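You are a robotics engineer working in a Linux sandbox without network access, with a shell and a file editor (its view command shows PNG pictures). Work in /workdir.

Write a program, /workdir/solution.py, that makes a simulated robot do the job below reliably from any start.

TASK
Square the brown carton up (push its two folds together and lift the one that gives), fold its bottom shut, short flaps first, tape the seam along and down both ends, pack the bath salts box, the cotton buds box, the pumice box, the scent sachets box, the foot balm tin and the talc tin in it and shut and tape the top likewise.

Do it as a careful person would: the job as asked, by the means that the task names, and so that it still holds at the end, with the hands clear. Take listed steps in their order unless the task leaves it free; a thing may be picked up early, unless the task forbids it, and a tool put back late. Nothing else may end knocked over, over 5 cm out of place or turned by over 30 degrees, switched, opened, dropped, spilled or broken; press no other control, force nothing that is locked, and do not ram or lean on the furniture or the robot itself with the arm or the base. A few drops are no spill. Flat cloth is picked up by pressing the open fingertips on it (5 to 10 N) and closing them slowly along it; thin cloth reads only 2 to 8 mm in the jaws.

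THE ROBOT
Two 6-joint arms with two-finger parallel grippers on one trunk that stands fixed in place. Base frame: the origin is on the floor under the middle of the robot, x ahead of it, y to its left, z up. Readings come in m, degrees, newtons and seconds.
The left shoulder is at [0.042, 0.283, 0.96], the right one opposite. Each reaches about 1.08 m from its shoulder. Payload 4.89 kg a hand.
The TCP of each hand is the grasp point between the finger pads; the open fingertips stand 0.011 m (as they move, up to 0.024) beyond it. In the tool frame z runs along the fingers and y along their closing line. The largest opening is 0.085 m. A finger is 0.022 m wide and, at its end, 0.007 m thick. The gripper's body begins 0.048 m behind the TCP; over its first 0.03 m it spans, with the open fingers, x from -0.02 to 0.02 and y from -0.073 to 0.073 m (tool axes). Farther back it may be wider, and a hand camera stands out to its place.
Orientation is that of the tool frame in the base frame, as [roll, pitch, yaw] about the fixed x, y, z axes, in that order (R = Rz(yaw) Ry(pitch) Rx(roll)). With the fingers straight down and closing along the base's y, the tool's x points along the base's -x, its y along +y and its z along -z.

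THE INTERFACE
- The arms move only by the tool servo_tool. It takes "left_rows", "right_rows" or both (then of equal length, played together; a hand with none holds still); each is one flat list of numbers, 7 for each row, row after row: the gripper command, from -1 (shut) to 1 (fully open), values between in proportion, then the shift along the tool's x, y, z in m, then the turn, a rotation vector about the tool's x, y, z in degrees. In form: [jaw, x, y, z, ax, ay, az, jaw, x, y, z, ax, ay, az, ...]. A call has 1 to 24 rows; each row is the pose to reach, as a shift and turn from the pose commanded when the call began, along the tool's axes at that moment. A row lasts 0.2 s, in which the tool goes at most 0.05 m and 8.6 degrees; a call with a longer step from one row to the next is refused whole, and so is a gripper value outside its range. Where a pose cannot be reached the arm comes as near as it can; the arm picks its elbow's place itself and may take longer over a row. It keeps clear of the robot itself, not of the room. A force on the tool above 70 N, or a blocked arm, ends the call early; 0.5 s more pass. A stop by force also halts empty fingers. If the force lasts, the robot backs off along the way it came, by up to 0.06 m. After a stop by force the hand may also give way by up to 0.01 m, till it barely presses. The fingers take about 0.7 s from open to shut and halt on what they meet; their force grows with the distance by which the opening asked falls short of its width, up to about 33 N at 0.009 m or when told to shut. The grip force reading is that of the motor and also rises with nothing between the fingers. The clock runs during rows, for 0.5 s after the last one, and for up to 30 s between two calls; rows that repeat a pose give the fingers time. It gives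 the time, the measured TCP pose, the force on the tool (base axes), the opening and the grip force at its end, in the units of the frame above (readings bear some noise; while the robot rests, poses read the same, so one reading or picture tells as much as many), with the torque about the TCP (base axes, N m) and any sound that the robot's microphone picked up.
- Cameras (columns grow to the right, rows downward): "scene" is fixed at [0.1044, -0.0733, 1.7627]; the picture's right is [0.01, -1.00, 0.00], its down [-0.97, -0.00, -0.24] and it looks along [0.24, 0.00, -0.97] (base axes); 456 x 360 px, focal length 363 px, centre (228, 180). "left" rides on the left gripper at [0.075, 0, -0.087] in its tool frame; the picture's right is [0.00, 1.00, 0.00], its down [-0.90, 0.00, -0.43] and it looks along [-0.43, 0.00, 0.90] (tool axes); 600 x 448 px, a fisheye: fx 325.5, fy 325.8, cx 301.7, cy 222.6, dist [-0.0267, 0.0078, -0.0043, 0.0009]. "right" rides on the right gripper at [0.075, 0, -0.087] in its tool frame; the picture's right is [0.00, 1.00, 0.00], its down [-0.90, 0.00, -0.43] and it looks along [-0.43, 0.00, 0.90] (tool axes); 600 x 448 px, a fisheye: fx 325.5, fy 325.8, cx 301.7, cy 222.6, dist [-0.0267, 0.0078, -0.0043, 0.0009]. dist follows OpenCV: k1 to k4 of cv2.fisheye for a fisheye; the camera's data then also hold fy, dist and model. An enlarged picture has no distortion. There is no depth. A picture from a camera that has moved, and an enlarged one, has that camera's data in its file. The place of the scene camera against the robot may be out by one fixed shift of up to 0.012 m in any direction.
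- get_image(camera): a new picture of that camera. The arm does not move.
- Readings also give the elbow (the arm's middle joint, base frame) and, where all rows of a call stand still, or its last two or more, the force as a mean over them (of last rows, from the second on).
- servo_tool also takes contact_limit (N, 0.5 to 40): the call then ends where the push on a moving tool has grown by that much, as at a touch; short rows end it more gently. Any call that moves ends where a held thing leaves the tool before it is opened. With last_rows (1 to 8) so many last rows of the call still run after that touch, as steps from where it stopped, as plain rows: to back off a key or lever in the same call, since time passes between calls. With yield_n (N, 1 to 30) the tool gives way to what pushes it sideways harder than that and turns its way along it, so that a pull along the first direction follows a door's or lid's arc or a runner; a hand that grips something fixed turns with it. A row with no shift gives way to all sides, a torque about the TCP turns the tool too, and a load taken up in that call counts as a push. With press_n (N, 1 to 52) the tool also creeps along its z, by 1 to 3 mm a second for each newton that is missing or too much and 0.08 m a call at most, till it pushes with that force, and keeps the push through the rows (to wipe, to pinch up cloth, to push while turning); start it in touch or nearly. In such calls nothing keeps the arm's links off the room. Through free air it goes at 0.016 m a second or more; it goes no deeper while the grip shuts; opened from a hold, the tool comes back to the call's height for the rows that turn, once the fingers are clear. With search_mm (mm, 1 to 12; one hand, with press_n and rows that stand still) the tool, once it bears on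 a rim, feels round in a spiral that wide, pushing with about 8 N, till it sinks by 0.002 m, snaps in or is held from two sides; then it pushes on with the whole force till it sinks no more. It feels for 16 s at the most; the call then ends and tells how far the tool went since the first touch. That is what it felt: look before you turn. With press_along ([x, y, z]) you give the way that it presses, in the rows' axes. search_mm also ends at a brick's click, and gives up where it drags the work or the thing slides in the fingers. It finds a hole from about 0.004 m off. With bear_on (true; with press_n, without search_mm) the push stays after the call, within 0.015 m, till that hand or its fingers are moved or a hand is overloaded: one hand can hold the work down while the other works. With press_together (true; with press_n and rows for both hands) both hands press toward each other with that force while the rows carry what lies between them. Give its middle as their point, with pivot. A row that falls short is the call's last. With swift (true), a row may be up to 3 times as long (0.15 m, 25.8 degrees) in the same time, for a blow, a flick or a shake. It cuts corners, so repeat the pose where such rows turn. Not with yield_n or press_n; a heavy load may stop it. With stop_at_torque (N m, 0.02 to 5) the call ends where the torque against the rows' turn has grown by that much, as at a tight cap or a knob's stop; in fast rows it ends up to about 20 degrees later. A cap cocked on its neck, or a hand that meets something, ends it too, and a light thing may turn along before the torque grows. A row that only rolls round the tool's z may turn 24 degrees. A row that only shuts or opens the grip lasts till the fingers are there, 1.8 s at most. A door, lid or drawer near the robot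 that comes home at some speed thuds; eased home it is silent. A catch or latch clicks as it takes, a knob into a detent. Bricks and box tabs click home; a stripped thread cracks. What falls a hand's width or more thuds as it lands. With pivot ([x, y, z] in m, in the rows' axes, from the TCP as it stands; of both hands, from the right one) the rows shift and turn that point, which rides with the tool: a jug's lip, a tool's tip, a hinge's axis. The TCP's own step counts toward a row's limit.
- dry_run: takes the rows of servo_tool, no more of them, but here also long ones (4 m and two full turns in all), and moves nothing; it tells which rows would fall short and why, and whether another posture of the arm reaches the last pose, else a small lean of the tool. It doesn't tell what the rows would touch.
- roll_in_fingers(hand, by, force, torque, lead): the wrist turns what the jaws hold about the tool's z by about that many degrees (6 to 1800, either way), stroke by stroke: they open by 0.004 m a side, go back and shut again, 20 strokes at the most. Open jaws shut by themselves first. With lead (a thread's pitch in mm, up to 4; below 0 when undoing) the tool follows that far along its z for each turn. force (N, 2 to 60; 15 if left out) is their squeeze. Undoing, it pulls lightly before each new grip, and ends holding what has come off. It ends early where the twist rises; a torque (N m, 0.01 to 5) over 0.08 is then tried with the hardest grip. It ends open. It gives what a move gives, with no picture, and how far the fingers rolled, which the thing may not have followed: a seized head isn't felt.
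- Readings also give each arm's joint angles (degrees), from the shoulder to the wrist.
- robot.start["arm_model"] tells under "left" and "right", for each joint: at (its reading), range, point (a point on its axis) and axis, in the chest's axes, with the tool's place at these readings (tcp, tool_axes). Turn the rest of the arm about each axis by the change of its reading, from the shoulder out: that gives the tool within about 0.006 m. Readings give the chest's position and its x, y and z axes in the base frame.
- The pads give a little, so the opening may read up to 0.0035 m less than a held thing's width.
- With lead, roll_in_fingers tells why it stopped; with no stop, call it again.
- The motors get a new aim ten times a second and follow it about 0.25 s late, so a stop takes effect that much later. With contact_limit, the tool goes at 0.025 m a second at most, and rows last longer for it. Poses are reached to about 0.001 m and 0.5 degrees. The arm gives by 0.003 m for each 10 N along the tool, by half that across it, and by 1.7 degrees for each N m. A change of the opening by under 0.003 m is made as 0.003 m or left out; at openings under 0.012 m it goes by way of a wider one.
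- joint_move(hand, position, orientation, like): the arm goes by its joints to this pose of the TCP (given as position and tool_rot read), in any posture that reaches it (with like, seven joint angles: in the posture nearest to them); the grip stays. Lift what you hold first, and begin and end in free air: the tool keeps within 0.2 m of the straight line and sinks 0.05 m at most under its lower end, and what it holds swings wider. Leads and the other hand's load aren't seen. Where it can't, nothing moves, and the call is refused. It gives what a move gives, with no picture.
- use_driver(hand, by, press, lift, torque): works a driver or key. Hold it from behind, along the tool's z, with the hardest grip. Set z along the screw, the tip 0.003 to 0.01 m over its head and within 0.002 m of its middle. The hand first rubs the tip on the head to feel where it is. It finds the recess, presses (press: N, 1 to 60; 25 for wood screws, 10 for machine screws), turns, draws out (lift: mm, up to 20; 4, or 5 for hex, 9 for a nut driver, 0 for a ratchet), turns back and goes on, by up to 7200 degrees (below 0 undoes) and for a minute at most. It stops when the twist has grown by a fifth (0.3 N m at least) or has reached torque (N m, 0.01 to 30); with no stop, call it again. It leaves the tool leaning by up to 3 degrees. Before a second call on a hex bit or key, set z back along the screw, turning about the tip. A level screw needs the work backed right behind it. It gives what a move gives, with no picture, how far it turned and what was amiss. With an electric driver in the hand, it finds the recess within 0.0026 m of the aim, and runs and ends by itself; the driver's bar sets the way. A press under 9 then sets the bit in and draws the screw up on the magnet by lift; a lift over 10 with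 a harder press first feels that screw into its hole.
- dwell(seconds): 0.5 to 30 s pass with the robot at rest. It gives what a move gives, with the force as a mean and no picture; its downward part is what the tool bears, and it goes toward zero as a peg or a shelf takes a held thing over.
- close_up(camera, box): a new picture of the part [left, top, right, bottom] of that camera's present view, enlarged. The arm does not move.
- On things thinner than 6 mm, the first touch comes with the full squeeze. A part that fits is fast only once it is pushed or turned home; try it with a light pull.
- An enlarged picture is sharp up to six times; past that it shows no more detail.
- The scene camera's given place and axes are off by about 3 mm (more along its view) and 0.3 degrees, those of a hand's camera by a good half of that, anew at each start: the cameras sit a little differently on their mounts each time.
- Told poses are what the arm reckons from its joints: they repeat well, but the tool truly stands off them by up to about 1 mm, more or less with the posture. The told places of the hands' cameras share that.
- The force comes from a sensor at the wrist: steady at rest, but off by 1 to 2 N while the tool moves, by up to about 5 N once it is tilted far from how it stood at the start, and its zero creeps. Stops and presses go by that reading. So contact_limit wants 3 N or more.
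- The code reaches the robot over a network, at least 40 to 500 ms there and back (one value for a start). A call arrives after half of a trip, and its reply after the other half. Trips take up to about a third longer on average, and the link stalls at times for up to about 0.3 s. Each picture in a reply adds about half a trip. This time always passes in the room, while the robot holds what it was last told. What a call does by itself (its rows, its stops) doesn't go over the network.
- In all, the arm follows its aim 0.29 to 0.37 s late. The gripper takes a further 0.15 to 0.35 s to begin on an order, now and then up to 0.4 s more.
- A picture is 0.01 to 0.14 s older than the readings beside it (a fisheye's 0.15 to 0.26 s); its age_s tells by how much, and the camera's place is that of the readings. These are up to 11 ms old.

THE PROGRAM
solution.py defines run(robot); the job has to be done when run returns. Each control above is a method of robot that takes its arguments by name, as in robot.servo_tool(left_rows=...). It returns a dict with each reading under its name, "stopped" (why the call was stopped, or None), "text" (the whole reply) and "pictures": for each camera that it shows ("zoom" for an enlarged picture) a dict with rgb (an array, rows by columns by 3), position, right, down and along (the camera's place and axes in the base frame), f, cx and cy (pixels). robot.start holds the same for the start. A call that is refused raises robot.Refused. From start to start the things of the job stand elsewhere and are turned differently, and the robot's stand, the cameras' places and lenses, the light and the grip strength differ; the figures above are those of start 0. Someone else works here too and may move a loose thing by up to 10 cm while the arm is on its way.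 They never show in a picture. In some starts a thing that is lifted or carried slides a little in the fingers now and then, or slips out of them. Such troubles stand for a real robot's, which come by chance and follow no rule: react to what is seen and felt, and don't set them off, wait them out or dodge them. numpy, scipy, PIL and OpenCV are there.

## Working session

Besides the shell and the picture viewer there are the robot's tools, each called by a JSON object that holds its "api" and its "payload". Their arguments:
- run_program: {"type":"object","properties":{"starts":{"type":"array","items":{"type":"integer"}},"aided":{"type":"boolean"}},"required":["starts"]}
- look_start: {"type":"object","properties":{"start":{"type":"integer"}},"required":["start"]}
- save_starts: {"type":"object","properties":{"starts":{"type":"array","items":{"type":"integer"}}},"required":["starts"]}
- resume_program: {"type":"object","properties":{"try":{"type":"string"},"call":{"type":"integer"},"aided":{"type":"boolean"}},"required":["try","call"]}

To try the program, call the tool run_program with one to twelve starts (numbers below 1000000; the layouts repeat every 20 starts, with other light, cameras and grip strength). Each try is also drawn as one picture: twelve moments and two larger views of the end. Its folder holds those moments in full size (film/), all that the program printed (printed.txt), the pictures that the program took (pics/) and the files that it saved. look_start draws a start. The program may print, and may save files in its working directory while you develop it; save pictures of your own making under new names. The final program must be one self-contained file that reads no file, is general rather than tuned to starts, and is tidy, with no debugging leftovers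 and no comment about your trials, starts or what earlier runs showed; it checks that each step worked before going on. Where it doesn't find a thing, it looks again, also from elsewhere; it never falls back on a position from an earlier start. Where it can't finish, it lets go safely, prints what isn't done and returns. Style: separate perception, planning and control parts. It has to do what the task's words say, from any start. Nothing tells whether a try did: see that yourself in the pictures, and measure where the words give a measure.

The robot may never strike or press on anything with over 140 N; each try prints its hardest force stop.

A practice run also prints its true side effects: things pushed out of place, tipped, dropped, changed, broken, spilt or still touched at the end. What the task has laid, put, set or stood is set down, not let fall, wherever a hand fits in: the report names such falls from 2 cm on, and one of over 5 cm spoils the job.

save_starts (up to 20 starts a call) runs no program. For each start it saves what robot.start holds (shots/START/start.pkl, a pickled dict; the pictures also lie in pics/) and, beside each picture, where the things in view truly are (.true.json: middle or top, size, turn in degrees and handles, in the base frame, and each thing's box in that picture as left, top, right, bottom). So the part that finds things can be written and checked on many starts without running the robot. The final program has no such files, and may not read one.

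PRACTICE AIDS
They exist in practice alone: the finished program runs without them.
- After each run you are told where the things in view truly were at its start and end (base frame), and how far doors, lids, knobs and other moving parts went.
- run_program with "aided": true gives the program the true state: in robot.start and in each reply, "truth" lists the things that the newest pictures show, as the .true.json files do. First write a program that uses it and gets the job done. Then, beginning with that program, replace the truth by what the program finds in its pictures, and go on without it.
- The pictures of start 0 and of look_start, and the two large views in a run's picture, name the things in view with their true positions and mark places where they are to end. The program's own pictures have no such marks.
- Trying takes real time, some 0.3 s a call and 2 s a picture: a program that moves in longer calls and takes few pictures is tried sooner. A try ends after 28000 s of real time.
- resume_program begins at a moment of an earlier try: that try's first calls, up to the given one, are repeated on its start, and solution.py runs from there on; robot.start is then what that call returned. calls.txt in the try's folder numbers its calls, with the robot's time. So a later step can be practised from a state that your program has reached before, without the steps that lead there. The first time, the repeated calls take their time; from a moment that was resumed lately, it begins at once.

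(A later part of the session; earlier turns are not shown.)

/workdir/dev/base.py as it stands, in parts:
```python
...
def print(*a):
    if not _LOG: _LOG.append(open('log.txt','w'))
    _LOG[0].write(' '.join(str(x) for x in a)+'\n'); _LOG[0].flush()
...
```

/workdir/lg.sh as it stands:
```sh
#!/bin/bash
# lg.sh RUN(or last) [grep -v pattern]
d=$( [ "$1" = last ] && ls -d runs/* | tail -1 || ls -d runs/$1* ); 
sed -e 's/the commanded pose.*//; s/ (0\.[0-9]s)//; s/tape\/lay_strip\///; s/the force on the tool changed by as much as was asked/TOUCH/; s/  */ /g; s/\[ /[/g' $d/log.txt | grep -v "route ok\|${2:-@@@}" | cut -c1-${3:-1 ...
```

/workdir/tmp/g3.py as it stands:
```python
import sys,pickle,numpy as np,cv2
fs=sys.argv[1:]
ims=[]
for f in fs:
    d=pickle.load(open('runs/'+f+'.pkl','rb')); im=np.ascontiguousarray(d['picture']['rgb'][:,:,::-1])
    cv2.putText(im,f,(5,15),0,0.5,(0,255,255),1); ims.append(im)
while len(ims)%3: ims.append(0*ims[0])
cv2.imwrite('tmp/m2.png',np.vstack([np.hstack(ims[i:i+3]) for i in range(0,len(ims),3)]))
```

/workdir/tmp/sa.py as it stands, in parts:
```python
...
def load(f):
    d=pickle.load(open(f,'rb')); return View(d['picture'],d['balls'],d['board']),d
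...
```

View /workdir/tmp/m2.png

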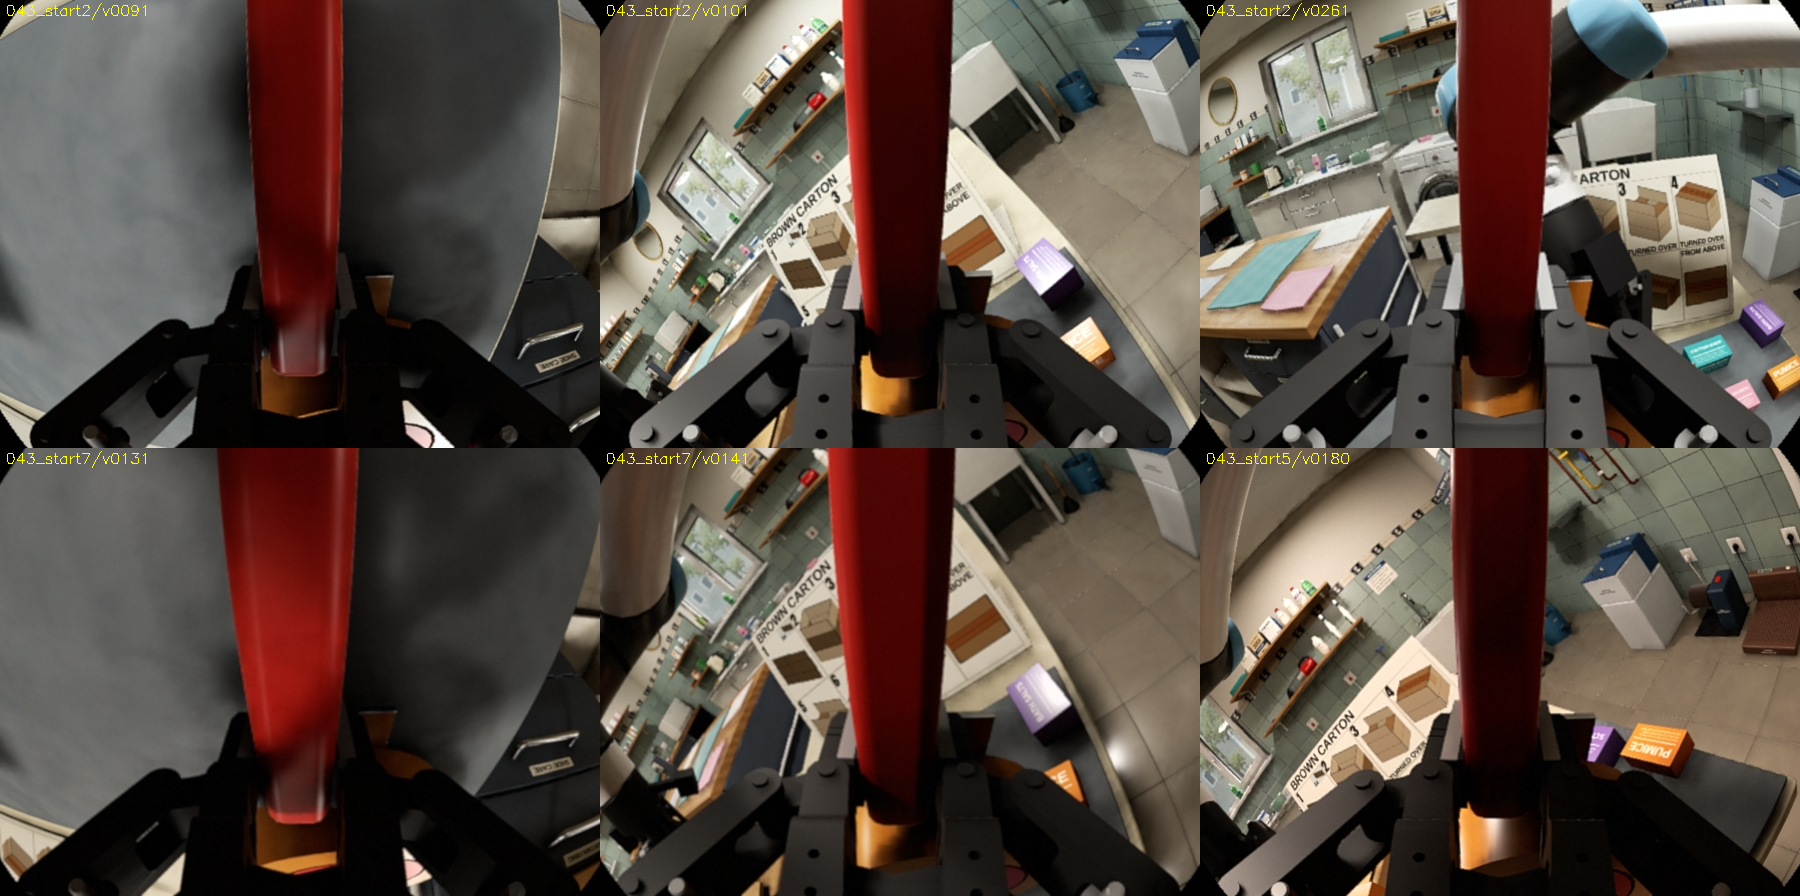

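```bash
cd /workdir; ./lg.sh 043_start7 "near sup\|search sup" 170 | sed -n '/STEP 5/,$p' | awk 'NR<=34 || (NR>=48 && NR<=60) || NR>=88'
```

```text
104 280 === STEP 5
109 295 plan_carry 28 [710.4 84.3] -135 roll -180 [[0, 28, 1, 1], [0, 38, 1, 1]] (2.3s)
114 308 find_carton sup 0.72 merit 3.02 [741.3 57.4] yaw -102.1 skew 0.0 roll -180 [0 0] [85 44] moved [3. 7.] | c[742.5 56. 874. ] dir 77.3 kBf=43 fBf=41 lBf=88 ltf=0 lw
115 311 tape/make_way/carry l z887 e0.9 F[0.1 0.2 0.5] T[0.5 0.1 0.1] o55.2 g0 r z883 e0.3 F[0.8 -0.1 -1.1] T[0.8 0.7 0.6] o54.8 g0
116 314 tape/make_way/carry l z887 e3.1 F[1.9 5.8 -0.3] T[0.8 0.9 -0.2] o55.5 g0 r z883 e1.9 F[-0.2 -6. -1. ] T[1. 0.8 0.9] o55.2 g1
117 315 tape/make_way/carry l z887 e4.7 F[2.9 10.8 -0.5] T[0.8 0.9 -0.4] o55.5 g1 r z883 e3.3 F[-1.4 -10.9 -1.2] T[0.8 0.7 0.9] o55.2 g1
118 317 tape/make_way/carry l z887 e5.3 F[3.4 12.5 -0.7] T[1.1 0.8 -0.1] o55.5 g0 r z883 e3.9 F[-2.2 -12.7 -1.3] T[0.9 0.6 1.2] o55.2 g1
119 320 tape/make_way/carry l z894 e5.5 F[9.8 9.9 -0.9] T[1. -0.6 0. ] o55.5 g1 r z888 e4.2 F[-8.6 -10. -2.1] T[0.1 1.2 0.1] o55.5 g2
120 321 tape/make_way/carry l z888 e5.7 F[9.4 9.5 -0.4] T[1.2 -0.8 0. ] o55.5 g1 r z883 e3.8 F[-7.8 -9.4 0.1] T[0.3 1.4 -0.3] o55.5 g2
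121 323 tape/make_way/carry l z886 e0.2 F[0.4 -0.4 -0.6] T[0.3 0.8 -0.3] o55.2 g0 r z883 e0.5 F[0.6 0.5 -1.3] T[0.3 0. -0.2] o54.8 g0
122 324 tape/make_way/carry l z936 e0.1 F[0. -0.3 -0.9] T[0.1 0.6 -0.3] o55.2 g0 r z933 e0.4 F[0.4 0.7 -1.7] T[0.2 -0.8 -0.6] o54.8 g0
125 328 find_carton sup 0.77 merit 3.83 [715.4 82.4] yaw -135.0 skew 0.0 roll -180 [0 0] [85 44] moved [5. -1.9] | c[713.5 81.5 874. ] dir 45.4 c[713. 81.5 874. ] dir 134
125 328 find_carton sup 0.33 merit 0.01 [717.9 76.8] yaw -131.1 skew 0.0 roll -180 [0 0] [85 44] moved [-20.3 26.4] | c[713.5 81.5 874. ] dir 45.4 c[713. 81.5 874. ] dir 
128 336 tape/take_gun l z807 e0.6 F[0. 0.5 0.6] T[-0.4 0.2 -0.1] o55.2 g0
129 338 tape/take_gun l z777 e0.5 F[0. 0.3 0.6] T[0.2 0.3 0. ] o55.2 g0
130 341 tape/take_gun/grip l z777 e0.5 F[-1.1 0.1 1.2] T[1.6 0.1 0. ] o22.0 g31
131 341 handle_gauge [0. 0. 0.] true du 1.4 dw 0.1
132 345 tape/take_gun l z831 e0.3 F[0.7 0.6 -1.5] T[1.2 4.7 -1. ] o22.0 g31
133 347 tape/take_gun l z900 e0.8 F[-0.1 0.8 -2. ] T[0.7 4. -0.7] o22.0 g31
138 357 find_carton sup 0.83 merit 2.89 [711.4 81.8] yaw -135.9 skew 0.0 roll -180 [0 0] [85 44] moved [-4. -0.6] | c[713.5 81.5 874. ] dir 45.4 c[713. 81.5 874. ] dir 13
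139 362 hold_down r z948 e3.7 F[0.7 -0.5 5.9] T[-0.5 1.9 0.9] o81.2 g3
141 365 handle_gauge [2.1 0. -1.1] true du 1.9 dw 12.7
142 368 land/go l z985 e0.7 F[-0.1 0.4 -0.8] T[1.8 4.4 -0.4] o22.0 g31
143 370 press/go l z989 e1.9 F[-2.8 -2.7 -0.6] T[-1.4 8. -0.4] o22.0 g31
144 372 press/go l z1014 e1.3 F[-2.4 -1.9 -1.2] T[-1.7 8.3 -1.1] o22.0 g31
145 374 press/go l z1015 e2.3 F[-4.4 -3.7 -0.4] T[-2.2 8.6 -0.4] o22.0 g31
146 376 press/go l z1040 e2.1 F[-2.9 -2. -2. ] T[-2.8 8.1 -0.9] o22.0 g30
147 378 press/go l z1040 e2.9 F[-4.5 -3.7 -0.5] T[-3. 9. -0.8] o22.0 g31
148 383 go l z1098 e3.0 F[-4.4 -3.5 -0.1] T[-2.2 9.7 -1.2] o22.0 g30
149 385 land/go l z1097 e2.8 F[-4.3 -3.4 0. ] T[-1.9 9.3 -0.9] o22.0 g31
150 387 press/go l z1088 e1.3 F[-0.3 0.2 2.4] T[4.6 2.9 -0.9] o22.0 g31
151 388 press/go l z1086 e2.0 F[-0.4 -0.2 5.3] T[6.3 1.7 -1.8] o22.0 g31
152 390 MSG stopped in row 3 (left hand): TOUCH; 
152 390 press/go l z1088 e0.0 F[-0.5 -0.5 2.3] T[4. 3.2 -1.6] o22.0 g31
176 458 tape/take_gun/grip l z778 e0.7 F[1.1 0.6 0.5] T[0.4 -0.1 0.6] o22.0 g31
177 458 handle_gauge [0. 0. 0.] true du 1.2 dw -0.5
178 462 tape/take_gun l z830 e0.9 F[0.6 0.3 -1.4] T[1.7 4.8 -0.8] o22.0 g30
179 464 tape/take_gun l z901 e0.8 F[0.2 1. -1.8] T[0.7 4.2 -1.1] o22.0 g31
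181 474 MSG left hand out of reach, approached as far as the arm can: row 18 (row 18: the arm would meet the other arm; short by 0.009 m and 2.0 degrees)
181 474 MSG right hand out of reach, approached as far as the arm can: row 18 (row 18: the arm would meet the other arm; short by 0.009 m and 1.0 degrees)
181 474 MSG stopped in row 19 (left hand): the arm was blocked (arm near the other arm); 
181 474 SETBACK <run_path>.Setback: stopped in row 19 (left hand): the arm was blocked (arm near the other arm); 
182 477 MSG the right forearm leant on something, up to 10 N
182 477 get_clear/get_clear/back_off l z1105 e3.7 F[2.2 2.6 -11.6] T[5.3 2.3 -0.2] o22.0 g30
183 479 MSG right hand out of reach, approached as far as the arm can: row 7 (row 7: the arm would meet the other arm; short by 0.02 m and 0.0 degrees)
183 479 MSG the right forearm leant on something, up to 10 N
183 479 get_clear/get_clear/back_off r z1113 e0.0 F[0.4 0.7 -0.4] T[-0.9 0.7 0.1] o85.0 g0
230 586 handle_gauge [-0.5 0. -0.2] true du 2.1 dw -0.9
231 589 land/go l z983 e1.3 F[-1.6 -1.2 -0.7] T[0. 6. -1.1] o22.0 g31
232 590 press/go l z987 e3.2 F[-5.8 -4.7 -0.2] T[-4. 10.4 -1.7] o22.4 g31
233 593 press/go l z1012 e2.7 F[-3.5 -2.5 -1.8] T[-3. 9.9 -1.4] o22.8 g31
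234 595 press/go l z1012 e3.6 F[-5.9 -4.9 0.2] T[-3.8 11.3 -1.4] o22.8 g31
235 597 press/go l z1037 e2.9 F[-4.3 -3.4 -2. ] T[-4.1 10.8 -1.3] o22.8 g31
236 602 go l z1094 e2.8 F[-3.5 -2. -1.9] T[-0.6 10. -1.1] o22.0 g31
237 604 land/go l z1093 e2.1 F[-3.7 -1. -2.1] T[-0.4 9.5 -0.9] o22.0 g31
238 606 press/go l z1088 e3.0 F[-1.7 -0.4 4.8] T[5.8 2.4 -1.4] o22.0 g31
239 608 MSG stopped in row 4 (left hand): TOUCH; 
239 608 press/go l z1090 e0.0 F[-1.2 0. 2.1] T[4.3 3.2 -1.4] o22.0 g31
239 608 SETBACK <run_path>.Setback: the roller catches ['tape', 'lay_strip', 'press', 'go']
240 610 MSG heard: snap
240 610 get_clear/get_clear/back_off l z1189 e0.6 F[0.6 1.2 -0.9] T[2.7 3.6 -1.9] o22.0 g31
241 613 get_clear/get_clear/back_off r z1020 e12.6 F[-0.2 -0.5 -1. ] T[1.1 0. -0.1] o85.0 g0
241 613 === STEP 6
245 628 empty_hands/put_gun_back l z840 e6.3 F[-0.4 -1.1 9.5] T[2.3 -8.4 -3.7] o25.2 g31
246 632 empty_hands/put_gun_back l z782 e2.4 F[0.7 1.6 3. ] T[-0.8 1.1 1. ] o22.0 g31
247 634 MSG stopped in row 4 (left hand): TOUCH; 
247 634 empty_hands/put_gun_back/put_down l z781 e0.0 F[0.9 0. 0.2] T[2.1 3.4 0.4] o22.0 g31
248 636 empty_hands/put_gun_back/put_down/let_go/grip l z782 e1.5 F[0.3 0. 0.3] T[0.4 0.3 -0.1] o55.5 g0
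249 638 empty_hands/put_gun_back/put_down l z852 e2.8 F[0. -0.3 0.3] T[0.8 0.1 -0.2] o55.5 g0
```

```bash
cd /workdir; cat src/s6_plan.py
```

```text
# ======================================================================================
# Planning: choosing among options, places and routes
# ======================================================================================

PLENTY, ENOUGH = 0.025, 0.008      # clearances


class Setback(Exception):
    """Something did not go as planned."""


class OutOfReach(Setback):
    """An arm could not take a pose."""


def samples(option):
    """The keys of each hand at up to three rows of each phase."""
    state, rows = {}, []
    for phase in option.phases:
        chosen = np.linspace(-1, len(phase) - 1, 4)[1:].round().clip(0)
        for index, row in enumerate(phase):
            state = {**state, **row}
            rows += [state] * (index in chosen)
    return {hand: [row[hand] for row in rows] for hand in option.bends}


def clearance(frames, options, boxes, own=None):
    """The least clearance of options (columns) that are carried out in some frames (rows).

    own is the box of the thing worked on, in those frames; the arms must keep off it, the hands not.
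    """
    keys, load = [samples(option) for option in options], options[0].load
    room, joints, openings = np.full(len(frames) * len(options), PLENTY), {}, {}
    for hand in options[0].bends:
        tools = np.asarray(frames)[:, None, None] @ np.array([[key.tool for key in each[hand]] for each in keys])
        angles = inverse(hand, tools, np.array([[option.bends[hand]] for option in options])).reshape(len(room), -1, 6)
        leap = np.nan_to_num(np.abs(np.diff(angles, axis=1))).max((1, 2), initial=0)
        swing = np.nan_to_num(np.abs(angles[..., 4])).min(-1)
        room = np.minimum.reduce([room, joint_room(angles).min(-1), 0.002 * (swing - LEAST_SWING), 0.002 * (140 - leap)])
        joints[hand] = angles
        openings[hand] = np.tile([[key.opening for key in each[hand]] for each in keys], (len(frames), 1))
    frames = np.repeat(frames, len(options), 0)
    for row in range(angles.shape[1]):
        alive = np.flatnonzero(room > 0)
        for part in (alive[first:first + 500] for first in range(0, len(alive), 500)):
            arms = [Arm(hand, joints[hand][part, row], openings[hand][part, row], load if hand == "left" else None) for hand in joints]
            gaps = [arms[0].gap(arms[1])] if len(arms) > 1 else []
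            for arm in arms:
                gaps += [arm.own_room(), level_room(arm.body), box_gap(arm.balls[:, 17:], boxes)]
                gaps += [box_gap(arm.links[:, 17:], [Box(frames[part] @ own.frame, own.half)])] if own else []
            room[part] = np.minimum.reduce([room[part]] + gaps)
    return room.reshape(-1, len(options))


def choose(frame, options, boxes, own=None):
    """The first option with ample clearance, or else that with the most, and its clearance."""
    room = np.concatenate([clearance([frame], list(alike), boxes, own)[0] for _, alike in groupby(options, lambda o: set(o.bends))])
    best = np.argmax(np.minimum(room, 2 * ENOUGH))
    return options[best], room[best]


# A step is a list of parts, each a list of options, in a frame that lies at offset from the carton's middle.
Step = namedtuple("Step", "offset parts boxes")
MOUTH = pose(HALF_HEIGHT * Z)


def solid(offset):
    """The carton with its flaps up, in the frame of a step."""
    return Box(np.linalg.inv(offset), np.array([HALF_LENGTH, HALF_WIDTH, HALF_HEIGHT + 0.03]))


def step_room(cartons, step):
    if not cartons:
        return np.zeros(0)
    frames = np.array([carton.frame() @ step.offset for carton in cartons])
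    room = np.minimum(box_gap(np.array([surface(carton.faces()) for carton in cartons]), step.boxes), PLENTY)
    for options in step.parts:
        alive = np.flatnonzero(room > 0)
        if len(alive):
            room[alive] = np.minimum(room[alive], clearance(frames[alive], options, step.boxes, solid(step.offset)).max(-1))
    return room


def spots(carton, board, boxes):
    """The carton at those places on the board where it stands clear of other things."""
    found = []
    for frame in around(board, np.arange(-0.09, 0.061, 0.03), np.arange(-0.12, 0.161, 0.04), range(-140, -59, 10)):
        spot = carton._replace(x=frame[0, 3], y=frame[1, 3], yaw=yaw_of(frame))
        balls = surface(spot.faces())
        foot = apply(np.linalg.inv(board), balls[balls[:, 2] < BOARD_Z + 0.01, :3])
        if (np.abs(foot[:, :2]) < BOARD_HALF).all() and box_gap(balls, boxes) > 0.015:
            found.append(spot)
    return found


def merit_of(room):
    return np.maximum(room, 0) + np.clip(room, 0, ENOUGH) + ENOUGH * (room > 0)


def plan_carry(start, end, steps, board, boxes, least=-np.inf):
    """Where and how to carry the carton, so that it lies as end does and the coming steps have room.

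    The first step must get more clearance than least. Gives the plan's worth, the place and each hand's clasp.
    """
    roll, styles = end.roll - start.roll, {}
    for hand in HANDS:
        options = [clasp_option({hand: style}) for style in clasp_styles(start, roll, hand)]
        styles[hand] = [option.style for option, room in zip(options, clearance([start.frame()], options, boxes)[0]) if room > 0]
    places = spots(end, board, boxes) if all(styles.values()) else []
    arrival = step_room(places, Step(pose(), [[clasp_option(style, roll) for style in each] for each in styles.values()], boxes))
    score = np.array([-np.dot(apart(start.frame(), place.frame()), (0.004, 0.00002)) for place in places])
    score, room = np.where(arrival > 0, score, -np.inf), np.where(arrival > 0, PLENTY, -PLENTY)
    for index, step in enumerate(steps):
        alive = np.flatnonzero(room > 0)
        room[alive] = np.minimum(room[alive], step_room([places[i] for i in alive], step))
        score += 0.7 ** index * merit_of(room) - np.where((room <= least) & (index == 0), np.inf, 0)
    best, walls = (-np.inf, None, None), carried(np.linalg.inv(start.frame()), surface(start.faces()))
    hopes = score + 4 * np.minimum(arrival - 1.5 * ENOUGH, 0)
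    for index in np.argsort(-hopes)[:40]:
        way = np.array([carrying(start, places[index], share) for share in (0.25, 0.5, 0.75)])
        if hopes[index] > best[0] and box_gap(carried(way, walls), boxes).min() > 0.004:
            chosen, room = plan_clasp(start, places[index], styles, boxes)
            worth = score[index] + 4 * min(room - 1.5 * ENOUGH, 0)
            if room > 0 and worth > best[0]:
                best = worth, places[index], chosen
    return best


def plan_clasp(start, end, styles, boxes):
    chosen = {}
    for hand in HANDS:
        chosen.update(choose(pose(), [carry_option(start, end, style) for style in styles[hand]], boxes)[0].style)
    return chosen, clearance([pose()], [carry_option(start, end, chosen)], boxes)[0, 0]


def plan_drag(flat, option, board, boxes):
    """The shift, in the flat carton's frame, that gives the hands room to square it."""
    shifts = grid((0.09, 0.06), 0.01).reshape(-1, 3)
    frames, balls = flat @ pose(shifts, np.tile(np.eye(3), (len(shifts), 1, 1))), surface(FLAT_FACES)
    over = (np.abs(apply(np.linalg.inv(board) @ frames, balls[:, :3])[..., :2]) - BOARD_HALF).max((1, 2))
    room = np.minimum(clearance(frames, [option], boxes)[:, 0], box_gap(carried(frames, balls), boxes))
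    worth = np.minimum(room, ENOUGH + 0.004) - 0.02 * np.linalg.norm(shifts, axis=-1) - 0.2 * np.maximum(over, 0)
    return shifts[np.argmax(worth)]


def plan_gun_grip(gun, boxes):
    """The gun's frame in a hand that takes it as upright as the arm's reach allows."""
    grips = [gun_in_hand(lean) for lean in (0, 8, 14, 17, 20)]
    return grips[np.argmax([min(choose(gun, gun_options(grip), boxes)[1], ENOUGH) for grip in grips])]


def plan_packing(name, good, carton, level, boxes):
    """The options for picking a good and for placing it, with one grip, and their clearance."""
    ways, plans = list(product(range(0, 360, 20 if GOODS[name].round else 180), (0.02, 0.014, 0.009))), []
    for hand in HANDS:
        places = place_options(name, hand, level)
        for place, place_room in zip(places, clearance([carton.frame()], places, boxes, solid(pose()))[0]):
            picks = [pick_option(hand, place.style, *way) for way in ways]
            for pick, (_, spare), room in zip(picks, ways, clearance([good], picks, boxes + [carton.box()])[0]):
                effort = span(first_joints(pick, good)[hand], first_joints(place, carton.frame())[hand]) + 3 * pick.style.tool[2, 2]
                room = min(room, place_room, spare / 2)
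                plans.append((room - 0.001 * np.nan_to_num(effort), pick, place, room))
    return max(plans, key=lambda plan: plan[0])[1:]


def first_joints(option, frame):
    return {hand: inverse(hand, frame @ key.tool, option.bends[hand]) for hand, key in option.phases[0][0].items()}


# ---- Viewpoints

CAMERA_IN_HAND = np.array([0.075, 0, -0.087])
CLEAR_SIGHT = turned(Y, -11)       # along its z the hand's camera looks past the fingers
SWEEP = np.array([0.012, 0.012, 0.010, 0.006, 0.005, 0.003])      # how far a degree of each joint moves the arm


def span(first, second):
    return np.linalg.norm((first - second) * SWEEP, axis=-1)


def viewpoint(hand, joints, target, facing, distance, used, boxes, other):
    """Joint angles near the given ones from which a hand sees a face at target, and not along used directions."""
    views = [(-back, turned(Z, heading)[:3, :3] @ side)
             for heading, lean in product(range(0, 360, 30), (15, 30, 45))
             for back in [leaning(X * cos(heading) + Y * sin(heading), lean)[0]] for side in (X, Y, -X, -Y)]
    sight, side = np.moveaxis(views, 1, 0)
    side = unit(side - sight * (side * sight).sum(-1, keepdims=True))
    tools = pose(target - distance * sight, np.stack([side, np.cross(sight, side), sight], -1)) @ CLEAR_SIGHT.T @ pose(-CAMERA_IN_HAND)
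    angles, sight = np.concatenate([inverse(hand, tools, bend) for bend in (1, -1)]), np.tile(sight, (2, 1))
    arm = Arm(hand, angles, MOST_OPEN)
    room = np.minimum.reduce([arm.own_room(), box_gap(arm.balls, boxes), arm.gap(other)])
    likeness = np.max(sight @ np.reshape(list(used) + [0 * Z], (-1, 3)).T, -1)
    cost = np.nan_to_num(span(angles, joints)) + 100 * np.maximum(PLENTY - room, 0)
    cost += 10 * np.maximum(likeness - cos(50), 0) + 10 * np.maximum(sight @ facing + cos(55), 0)
    cost[np.nan_to_num(np.abs(angles[:, 4])) < 2 * LEAST_SWING] = np.inf
    return angles[np.argmin(cost)], sight[np.argmin(cost)]


# ---- Routes

class Router:
    """Finds a free way between two postures of both arms, each given as 2 x 6 joint angles.

    With on_edge, the left hand stays near level, as the gun in it must.
    """

    def __init__(self, start, goal, openings, loads, on_edge, boxes):
        self.ends, self.boxes = np.array([start, goal]), boxes
        self.openings, self.loads, self.on_edge = openings, loads, on_edge
        self.at_ends, self.wanted = self.gaps(self.ends), PLENTY

    def gaps(self, postures):
        arms = [Arm(hand, postures[:, i], self.openings[hand], self.loads[hand]) for i, hand in enumerate(HANDS)]
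        gaps = [gap for arm in arms for gap in (arm.own_room(), box_gap(arm.balls, self.boxes), level_room(arm.balls))]
        if self.on_edge:
            gaps[0] = np.minimum(gaps[0], PLENTY + 0.3 * (cos(GUN_TIP - 8) - np.abs(arms[0].tools[:, 2, 2])))
        return np.column_stack(gaps + [arms[0].gap(arms[1])])

    def free(self, postures):
        """Near the ends, hardly more clearance is asked for than there is at the ends themselves."""
        away = span(postures[:, None], self.ends)
        away = np.concatenate([np.repeat(away, 3, -1), away.max(-1, keepdims=True)], -1)
        return (self.gaps(postures) > np.minimum(self.wanted, (self.at_ends - 0.003 + 5 * self.wanted * away).min(1))).all(-1)

    @staticmethod
    def line(first, second, step=0.02):
        return np.linspace(first, second, int(span(first, second).max() / step) + 2)[1:]

    def advance(self, first, second):
        """The farthest free posture on the line toward second, and whether that is second itself."""
        line = self.line(first, second)
        count = np.argmin(np.append(self.free(line), False))
        return (second, True) if count == len(line) else (line[count - 2] if count > 1 else first, False)

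    def route(self):
        """Grow a tree of ways from either end till they meet; then cut the corners."""
        random, trees = np.random.default_rng(0), [[[end]] for end in self.ends]
        spread = np.array([1, 1, 1, 2, 2, 2]) * (span(*self.ends) > 0)[:, None]
        target = self.ends[0]
        for attempt in range(1500):
            self.wanted, chains = np.interp(attempt, (100, 600), (PLENTY, ENOUGH)), []
            for tree in trees if attempt % 2 == 0 else trees[::-1]:
                chain = min(tree, key=lambda known: span(known[-1], target).sum())
                target, met = self.advance(chain[-1], target)
                chains.append(chain + [target])
                tree.append(chains[-1])
            if met:
                first, second = chains[::1 - 2 * (attempt % 2)]
                return self.shortened(first + second[::-1], random)
            target = self.ends[0] + random.random() * (self.ends[1] - self.ends[0])
            target = np.clip(target + random.normal(size=(2, 6)) * spread * random.uniform(3, 35), JOINT_LOW, JOINT_HIGH)
        raise Setback("there is no free way for the arms")

    def shortened(self, corners, random):
        path = np.concatenate([corners[:1]] + [self.line(*pair) for pair in zip(corners, corners[1:])])
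        for _ in range(40 * (len(corners) > 5)):
            first, last = np.sort(random.integers(-len(path) // 4, len(path) * 5 // 4, 2).clip(0, len(path) - 1))
            line = self.line(path[first], path[last])
            if len(line) < last - first and self.free(line).all():
                path = np.concatenate([path[:first + 1], line, path[last + 1:]])
        return path
```

```bash
cd /workdir; ls runs/043_start7/film; python3 - <<'E'
import pickle
for n in (136,137,138,141,227,230):
    try: d=pickle.load(open('runs/043_start7/v%04d.pkl'%n,'rb'))
    except: continue
    print(n,d['who'],[(t['name'][12:],t.get('now'),t['centre']) for t in d['truth'] if 'flap' in t['name']])
E
python3 tmp/g3.py 043_start7/v0138 043_start7/v0137 043_start7/v0227; ./lg.sh 043_start7 "near sup\|search sup" 170 | sed -n '/^22[0-9] /p'
```

```text
00_0s.png
01_27s.png
02_55s.png
03_101s.png
04_132s.png
05_172s.png
06_212s.png
07_269s.png
08_328s.png
09_452s.png
10_559s.png
11_644s.png
136 tape/lay_strip/confirm_carton/view [(' left bottom flap', 87.1, [0.764, 0.135, 0.923]), (' back bottom flap', 42.1, [0.749, 0.045, 0.953]), (' front bottom flap', 40.1, [0.677, 0.119, 0.954]), (' right bottom flap', 87.2, [0.662, 0.028, 0.923])]
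137 tape/lay_strip/confirm_carton/view [(' left bottom flap', 87.1, [0.764, 0.135, 0.923]), (' back bottom flap', 42.1, [0.749, 0.045, 0.953]), (' front bottom flap', 40.1, [0.677, 0.119, 0.954]), (' right bottom flap', 87.2, [0.662, 0.028, 0.923])]
138 tape/lay_strip/confirm_carton/view [(' left bottom flap', 87.1, [0.764, 0.135, 0.923]), (' back bottom flap', 42.1, [0.749, 0.045, 0.953]), (' front bottom flap', 40.1, [0.677, 0.119, 0.954]), (' right bottom flap', 87.2, [0.662, 0.028, 0.923])]
141 tape/lay_strip/gun_as_held/gauge_gun [(' left bottom flap', 89.6, [0.75, 0.15, 0.921]), (' back bottom flap', 53.2, [0.733, 0.061, 0.948]), (' front bottom flap', 84.9, [0.675, 0.124, 0.928]), (' right bottom flap', 89.1, [0.652, 0.04, 0.922]), (' back top flap', 5.7, [0.752, 0.043, 0.786]), (' front top flap', -0.3, [0.647, 0.15, 0.786])]
227 tape/lay_strip/confirm_carton/view [(' left bottom flap', 86.7, [0.764, 0.134, 0.923]), (' back bottom flap', 42.4, [0.746, 0.047, 0.953]), (' front bottom flap', 51.1, [0.678, 0.117, 0.949]), (' right bottom flap', 87.4, [0.657, 0.033, 0.923]), (' back top flap', 1.4, [0.764, 0.029, 0.786])]
230 tape/lay_strip/gun_as_held/gauge_gun [(' left bottom flap', 90.0, [0.763, 0.13, 0.921]), (' front bottom flap', 90.3, [0.686, 0.109, 0.925]), (' back bottom flap', 50.5, [0.741, 0.042, 0.949]), (' right bottom flap', 90.0, [0.658, 0.026, 0.921]), (' front top flap', -2.2, [0.659, 0.137, 0.786]), (' back top flap', 3.8, [0.759, 0.022, 0.786])]
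220 562 handle_gauge [0. 0. 0.] true du 1.9 dw -0.5
221 566 tape/take_gun l z831 e0.3 F[0.8 0.8 -1.6] T[1.3 4.8 -1.4] o22.0 g31
222 568 tape/take_gun l z900 e1.3 F[0.1 1. -1.7] T[0.9 4.2 -0.9] o22.0 g30
227 578 find_carton sup 0.71 merit 1.89 [709.4 83.6] yaw -136.9 skew 0.0 roll -180 [0 0] [85 44] moved [-2.9 -0.9] | c[710.5 83.5 874. ] dir 43.9 c[710.5 83. 874. ] dir 1
228 583 hold_down r z946 e1.8 F[1. 0.2 5. ] T[-0.6 1.6 0.9] o81.2 g2
```

View /workdir/runs/043_start7/film.png

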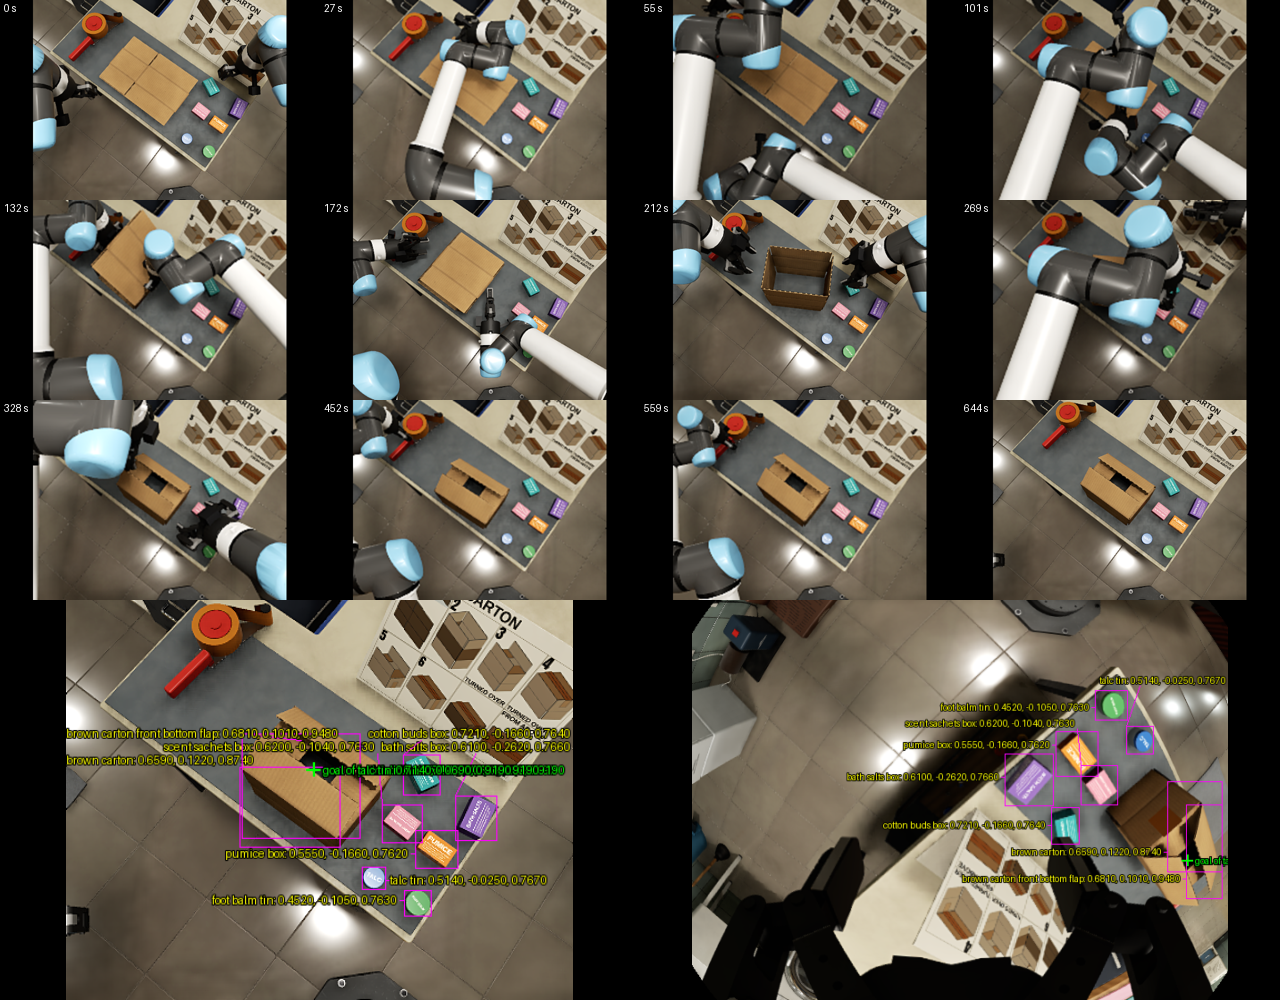

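```bash
cd /workdir; sed -n 1,186p src/s5_moves.py; ./lg.sh 043_start7 "near sup\|search sup" 200 | sed -n '/STEP 4/,/STEP 5/p' | cut -c1-260
```

```text
# ======================================================================================
# Planning: the hand poses of each step, in the frame of the thing worked on
# ======================================================================================

Key = namedtuple("Key", "tool opening")

# One way to do a step. phases is a list of lists of rows; a row gives a Key for one hand or both.
# bends tells for each hand which way its wrist is bent, load what the left hand holds.
Option = namedtuple("Option", "phases bends style load", defaults=(None, None))
UNBENT = {"left": 1, "right": 1}


def fingertips(point, back, camera_side, opening):
    """The hand with the middle of its fingertips at point, its wrist toward back."""
    z = -unit(back)
    x = unit(camera_side - z * (camera_side @ z))
    return Key(pose(point - z * finger_length(opening), np.column_stack([x, np.cross(z, x), z])), opening)


def leaning(out, angle):
    """The upright leant toward a level direction, and that direction dipped by as much."""
    return Z * cos(angle) + out * sin(angle), out * cos(angle) - Z * sin(angle)


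def moved(key, shift=0 * Z, opening=None):
    return Key(pose(shift) @ key.tool, key.opening if opening is None else opening)


def raised(row, height):
    return {hand: moved(key, height * Z) for hand, key in row.items()}


def within(frame, rows):
    return [{hand: Key(frame @ key.tool, key.opening) for hand, key in row.items()} for row in rows]


# ---- The flat carton

CREASE = np.array([HALF_WIDTH - HALF_LENGTH, 0, CARD])      # between the two lower panels

# The angles of the long and the short lower panel to the board, and the squeeze on each fold.
# The creases spring back, so the carton is bent well past square.
SQUARING = stages((0, 2, 0, 0.0035), (4, 10, 0, 0.003), (6, 22, 0, 0.001), (4, 30, 5, 0.001), (5, 33, 20, 0.001),
                  (7, 35, 40, 0.001), (4, 38, 52, 0.001), (6, 42, 68, 0.001), (6, 45, 85, 0.001), (2, 46, 89, 0.001))
LOWERING = stages((0, 46, 89, 0.001), (7, 38, 70, 0.001), (9, 20, 70, 0.001), (7, 6, 72, 0.001), (2, 3, 66, 0))


def drag_options(shift):
    """One hand pressed on the flat carton slides it: ready, touch, slide, leave."""
    options = []
    for hand, camera in product(HANDS, (X, -X)):
        start = fingertips(CREASE + 2 * CARD * Z, Z, camera, 0.051)
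        keys = moved(start, 0.04 * Z), start, moved(start, shift), moved(start, shift + 0.04 * Z)
        options.append(Option([[{hand: key}] for key in keys], {hand: 1}))
    return options


def squaring_option(hands):
    """The first hand takes the fold that gives: ready, beside, push, lift, lower, leave."""
    def row(long_angle, short_angle, squeeze):
        giving = CREASE + 2 * HALF_LENGTH * (X * cos(long_angle) + Z * sin(long_angle))
        other = CREASE + 2 * HALF_WIDTH * (Z * sin(short_angle) - X * cos(short_angle))
        outward = unit(giving - other) * (CARD * sin((long_angle + short_angle) / 2) - squeeze)
        keys = []
        for fold, end, angle, below in ((giving + outward, X, short_angle, 0.0025), (other - outward, -X, long_angle, 0.0015)):
            back, out = leaning(end, max(0.0, angle - 70))
            keys.append(fingertips(fold + 0.011 * out - below * back, back, out, 0.051))
        return dict(zip(hands, keys))

    beside, lowered = row(0.3, 0, -0.011), row(*LOWERING[-1])
    leave = [{hand: moved(lowered[hand], (out, 0, up)) for hand, (out, up) in zip(hands, shifts)}
             for shifts in (((0.015, 0), (-0.04, 0)), ((0.015, 0.06), (-0.06, 0.01)), ((0.015, 0.15), (-0.06, 0.06)))]
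    return Option([[raised(beside, 0.06)], [beside], [row(0.3, 0, SQUARING[0][2])],
                   [row(*values) for values in SQUARING], [row(*values) for values in LOWERING], leave], UNBENT)


# ---- Carrying and turning the carton

def carrying(start, end, share, lift=0.0):
    """The carton's frame on its way between two resting places, which may lie a quarter roll apart."""
    first, last, roll = start.frame(), end.frame(), end.roll - start.roll
    frame = blend(first, last, share)
    if roll:
        frame[2, 3] = BOARD_Z + start.height() * cos(90 * share) + end.height() * sin(90 * share)
    return pose(lift * Z) @ frame @ turned(X, roll * share)


Clasp = namedtuple("Clasp", "roll lean camera bend")


def clasp(hand, style, gap):
    """A hand's fingertips on the middle of its end wall, in the carton's frame."""
    out = -SIDE[hand] * X
    back, under = (turned(X, style.roll)[:3, :3] @ way for way in leaning(out, style.lean))
    return fingertips(out * (HALF_LENGTH + CARD + gap) + 0.011 * under, back, style.camera * under, 0.055)


def clasp_option(styles, roll=0):
    """In the frame of a carton that has been rolled since it was clasped: ready, beside, in touch."""
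    def row(gap):
        return within(turned(X, roll), [{hand: clasp(hand, style, gap) for hand, style in styles.items()}])[0]

    return Option([[raised(row(0.035), 0.05)], [row(0.03)], [row(0)]], {hand: style.bend for hand, style in styles.items()}, styles)


def carry_option(start, end, styles, squeeze=0.0025, count=2):
    """In the base frame: ready, beside, clasp, carry in a number of rows, set down, let go, leave."""
    def at(share, lift=0.0):
        return within(carrying(start, end, share, lift), [{hand: clasp(hand, style, -squeeze) for hand, style in styles.items()}])

    first, last = clasp_option(styles), clasp_option(styles, end.roll - start.roll)
    carry = [at(share, 0.006)[0] for share in np.linspace(0, 1, count + 1)]
    return first._replace(phases=[within(start.frame(), phase) for phase in first.phases[:2]] + [at(0), carry, at(1)]
                          + [within(end.frame(), phase) for phase in last.phases[1::-1]])


def clasp_styles(carton, roll, hand):
    """The ways in which a hand can clasp the carton, clear of its flaps, to roll it by some angle."""
    walls = carried(np.linalg.inv(carton.frame()), surface(carton.faces()))
    styles = [Clasp(tilt - roll / 2, lean, camera, bend) for bend in (1, -1) for tilt in (0, -15, 15, -30, 30, -45, 45)
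              for lean, camera in ((38, 1), (48, -1), (28, 1), (55, 1), (65, -1))]
    return [style for style in styles if ball_gap(carried(clasp(hand, style, 0).tool, hand_balls(0.055)[:-12]), walls) > 0.006]


# ---- The flaps. These poses are given in the carton's mouth frame.

def flap_axes(out, angle):
    """The direction from a flap's crease to its edge, and that of its outer face."""
    return leaning(out, -angle)


def short_flaps_option(skew, deepest):
    """Both hands square the carton by its short flaps and fold them: ready, beside, fold, leave."""
    def row(angle, gap=0.0, turn=0.0):
        keys = {}
        for hand in HANDS:
            end = -SIDE[hand] * X
            out = turned(Z, turn)[:3, :3] @ end
            (along, normal), (back, side) = flap_axes(out, angle), leaning(out, 25)
            point = end * HALF_LENGTH - SHORT_DROP * Z + 0.062 * along + normal * (CARD / 2 + gap + 0.011 * abs(side @ normal))
            keys[hand] = fingertips(point, back, side, 0.0595)
        return keys

    fold = stages((0, 0, 0.01, skew), (2, 0, 0, skew), (3, 3, 0, skew), (4, 6, 0, 0), (round(deepest / 5), deepest, 0, 0))
    leave = [row(angle) for angle in np.arange(deepest, 55, -10)] + [raised(row(55, 0.01), 0.06)]
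    return Option([[raised(row(0, 0.025, skew), 0.05)], [row(0, 0.025, skew)], [row(*values) for values in fold], leave], UNBENT)


def long_flaps_option(pincher, first, keep_camera, push_camera, bend):
    """One hand keeps the short flaps down while the other folds a long flap by its end; the first
    then pushes the second long flap and presses both: ready, keep, pinch, fold, cross over, push,
    let go, press, leave. Its fingers barely span the short flaps, so they catch one after the other.
    """
    keeper, end = HANDS[pincher == "left"], -SIDE[pincher] * X

    def keep(height, shift=0.0, lean=0):
        point = -0.022 * first * Y + height * Z - shift * end
        return {keeper: fingertips(point, leaning(-end, lean)[0], keep_camera * Y, MOST_OPEN)}

    def pinch(angle, away=0.0, opening=0.0):
        along, normal = flap_axes(first * Y, angle)
        back = along * cos(60) + end * sin(60)
        centre = first * HALF_WIDTH * Y + normal * CARD / 2 + 0.061 * along + 0.103 * end + away * back
        return {pincher: fingertips(centre - finger_length(opening) * back, back, end, opening)}

    def push(angle, gap=0.0, up=0.0):
        along, normal = flap_axes(-first * Y, angle)
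        point = -first * (HALF_WIDTH - 0.02) * Y + 0.055 * along + normal * (CARD + gap) + up * Z - 0.01 * end
        return {keeper: fingertips(point, Z, push_camera * X, 0.04)}

    above, over = keep(0.1)[keeper], push(0, 0.015, 0.045)[keeper]
    cross = [{keeper: Key(blend(above.tool, over.tool, share), over.opening)} for share in (0.5, 1)]
    return Option([
        [{**keep(0.1, 0.007, 16), **pinch(0, 0.07, 0.04)}],
        [{**keep(0.06, 0.007, 16), **pinch(0, 0, 0.04)}, keep(0.028, 0.007, 16), keep(0.026, -0.006, 16), keep(0.012, -0.004), keep(-0.007)],
        [pinch(0)],
        [pinch(angle) for angle in range(5, 71, 5)],
        [keep(0.1)] + cross + [push(0, 0.015)],
        [push(0, 0.007)] + [push(angle) for angle in range(0, 71, 5)],
        [pinch(70, 0, 0.013)] * 3 + [pinch(70, 0.07, 0.013)],
        [push(angle) for angle in (75, 80, 85, 88, 90)],
        [push(90, 0, 0.08)]], {pincher: bend, keeper: 1}, (pincher, keeper))


LONG_FLAPS_OPTIONS = [long_flaps_option(*style) for style in product(HANDS, *[(1, -1)] * 4)]

85 230 === STEP 4
89 235 find_carton sup 0.65 merit 2.63 [736.5 58. ] yaw -104.6 skew 0.0 roll -180 [0 0] [80 0] moved [-1. 1.3] | c[738. 57.5 874. ] dir 76.0 c[738. 57.5 874. ] dir 164.5 kBf=0 kw=91 fBf=0 lBf=75 lw=89
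90 240 fold_long_flaps l z930 e2.2 F[-0.3 -1. 1.9] T[-0.1 0.1 0.5] o85.0 g0 r z986 e0.7 F[1.5 -0.9 -1.9] T[2.6 0.6 2.2] o40.4 g0
91 243 fold_long_flaps r z986 e0.7 F[1.3 0.1 -1.8] T[2.8 0.6 0.4] o3.6 g27
92 247 fold_long_flaps r z947 e0.7 F[2.4 1.2 -1.4] T[2.7 0.9 -0.9] o3.6 g26
93 252 fold_long_flaps l z1002 e0.6 F[-0.1 0.4 -0.2] T[-0.4 -0.1 0.2] o40.4 g0
94 256 fold_long_flaps l z972 e4.3 F[-2.7 0.2 8.1] T[0.1 1.2 0.2] o40.8 g1
95 259 fold_long_flaps r z960 e0.9 F[1.7 0.3 -2.2] T[2. -1.6 1.6] o12.8 g0
96 260 fold_long_flaps l z955 e5.9 F[0.1 -1.7 9.3] T[0.8 0.4 0.4] o41.6 g1
97 262 MSG stopped in row 5 (left hand): the held thing left the tool; 
98 264 fold_long_flaps l z1030 e0.6 F[0.1 -0.2 -0.5] T[0.3 0.1 -0.3] o40.0 g0
104 280 find_carton sup 0.69 merit 2.27 [738.2 50.4] yaw -102.8 skew 0.0 roll -180 [0 0] [85 44] moved [0.8 -6.3] | c[742.5 56. 874. ] dir 165.0 kBf=43 kw=92 fBf=41 lBf=88 rBf=88 rtf=-0 rw=88
104 280 find_carton sup 0.48 merit 0.95 [726.3 60.7] yaw -111.9 skew 0.0 roll -180 [0 0] [80 0] moved [-11.1 4.1] | c[742.5 56. 874. ] dir 165.0 kBf=43 kw=92 fBf=41 lBf=88 rBf=88 rtf=-0 rw=88
104 280 === STEP 5
```

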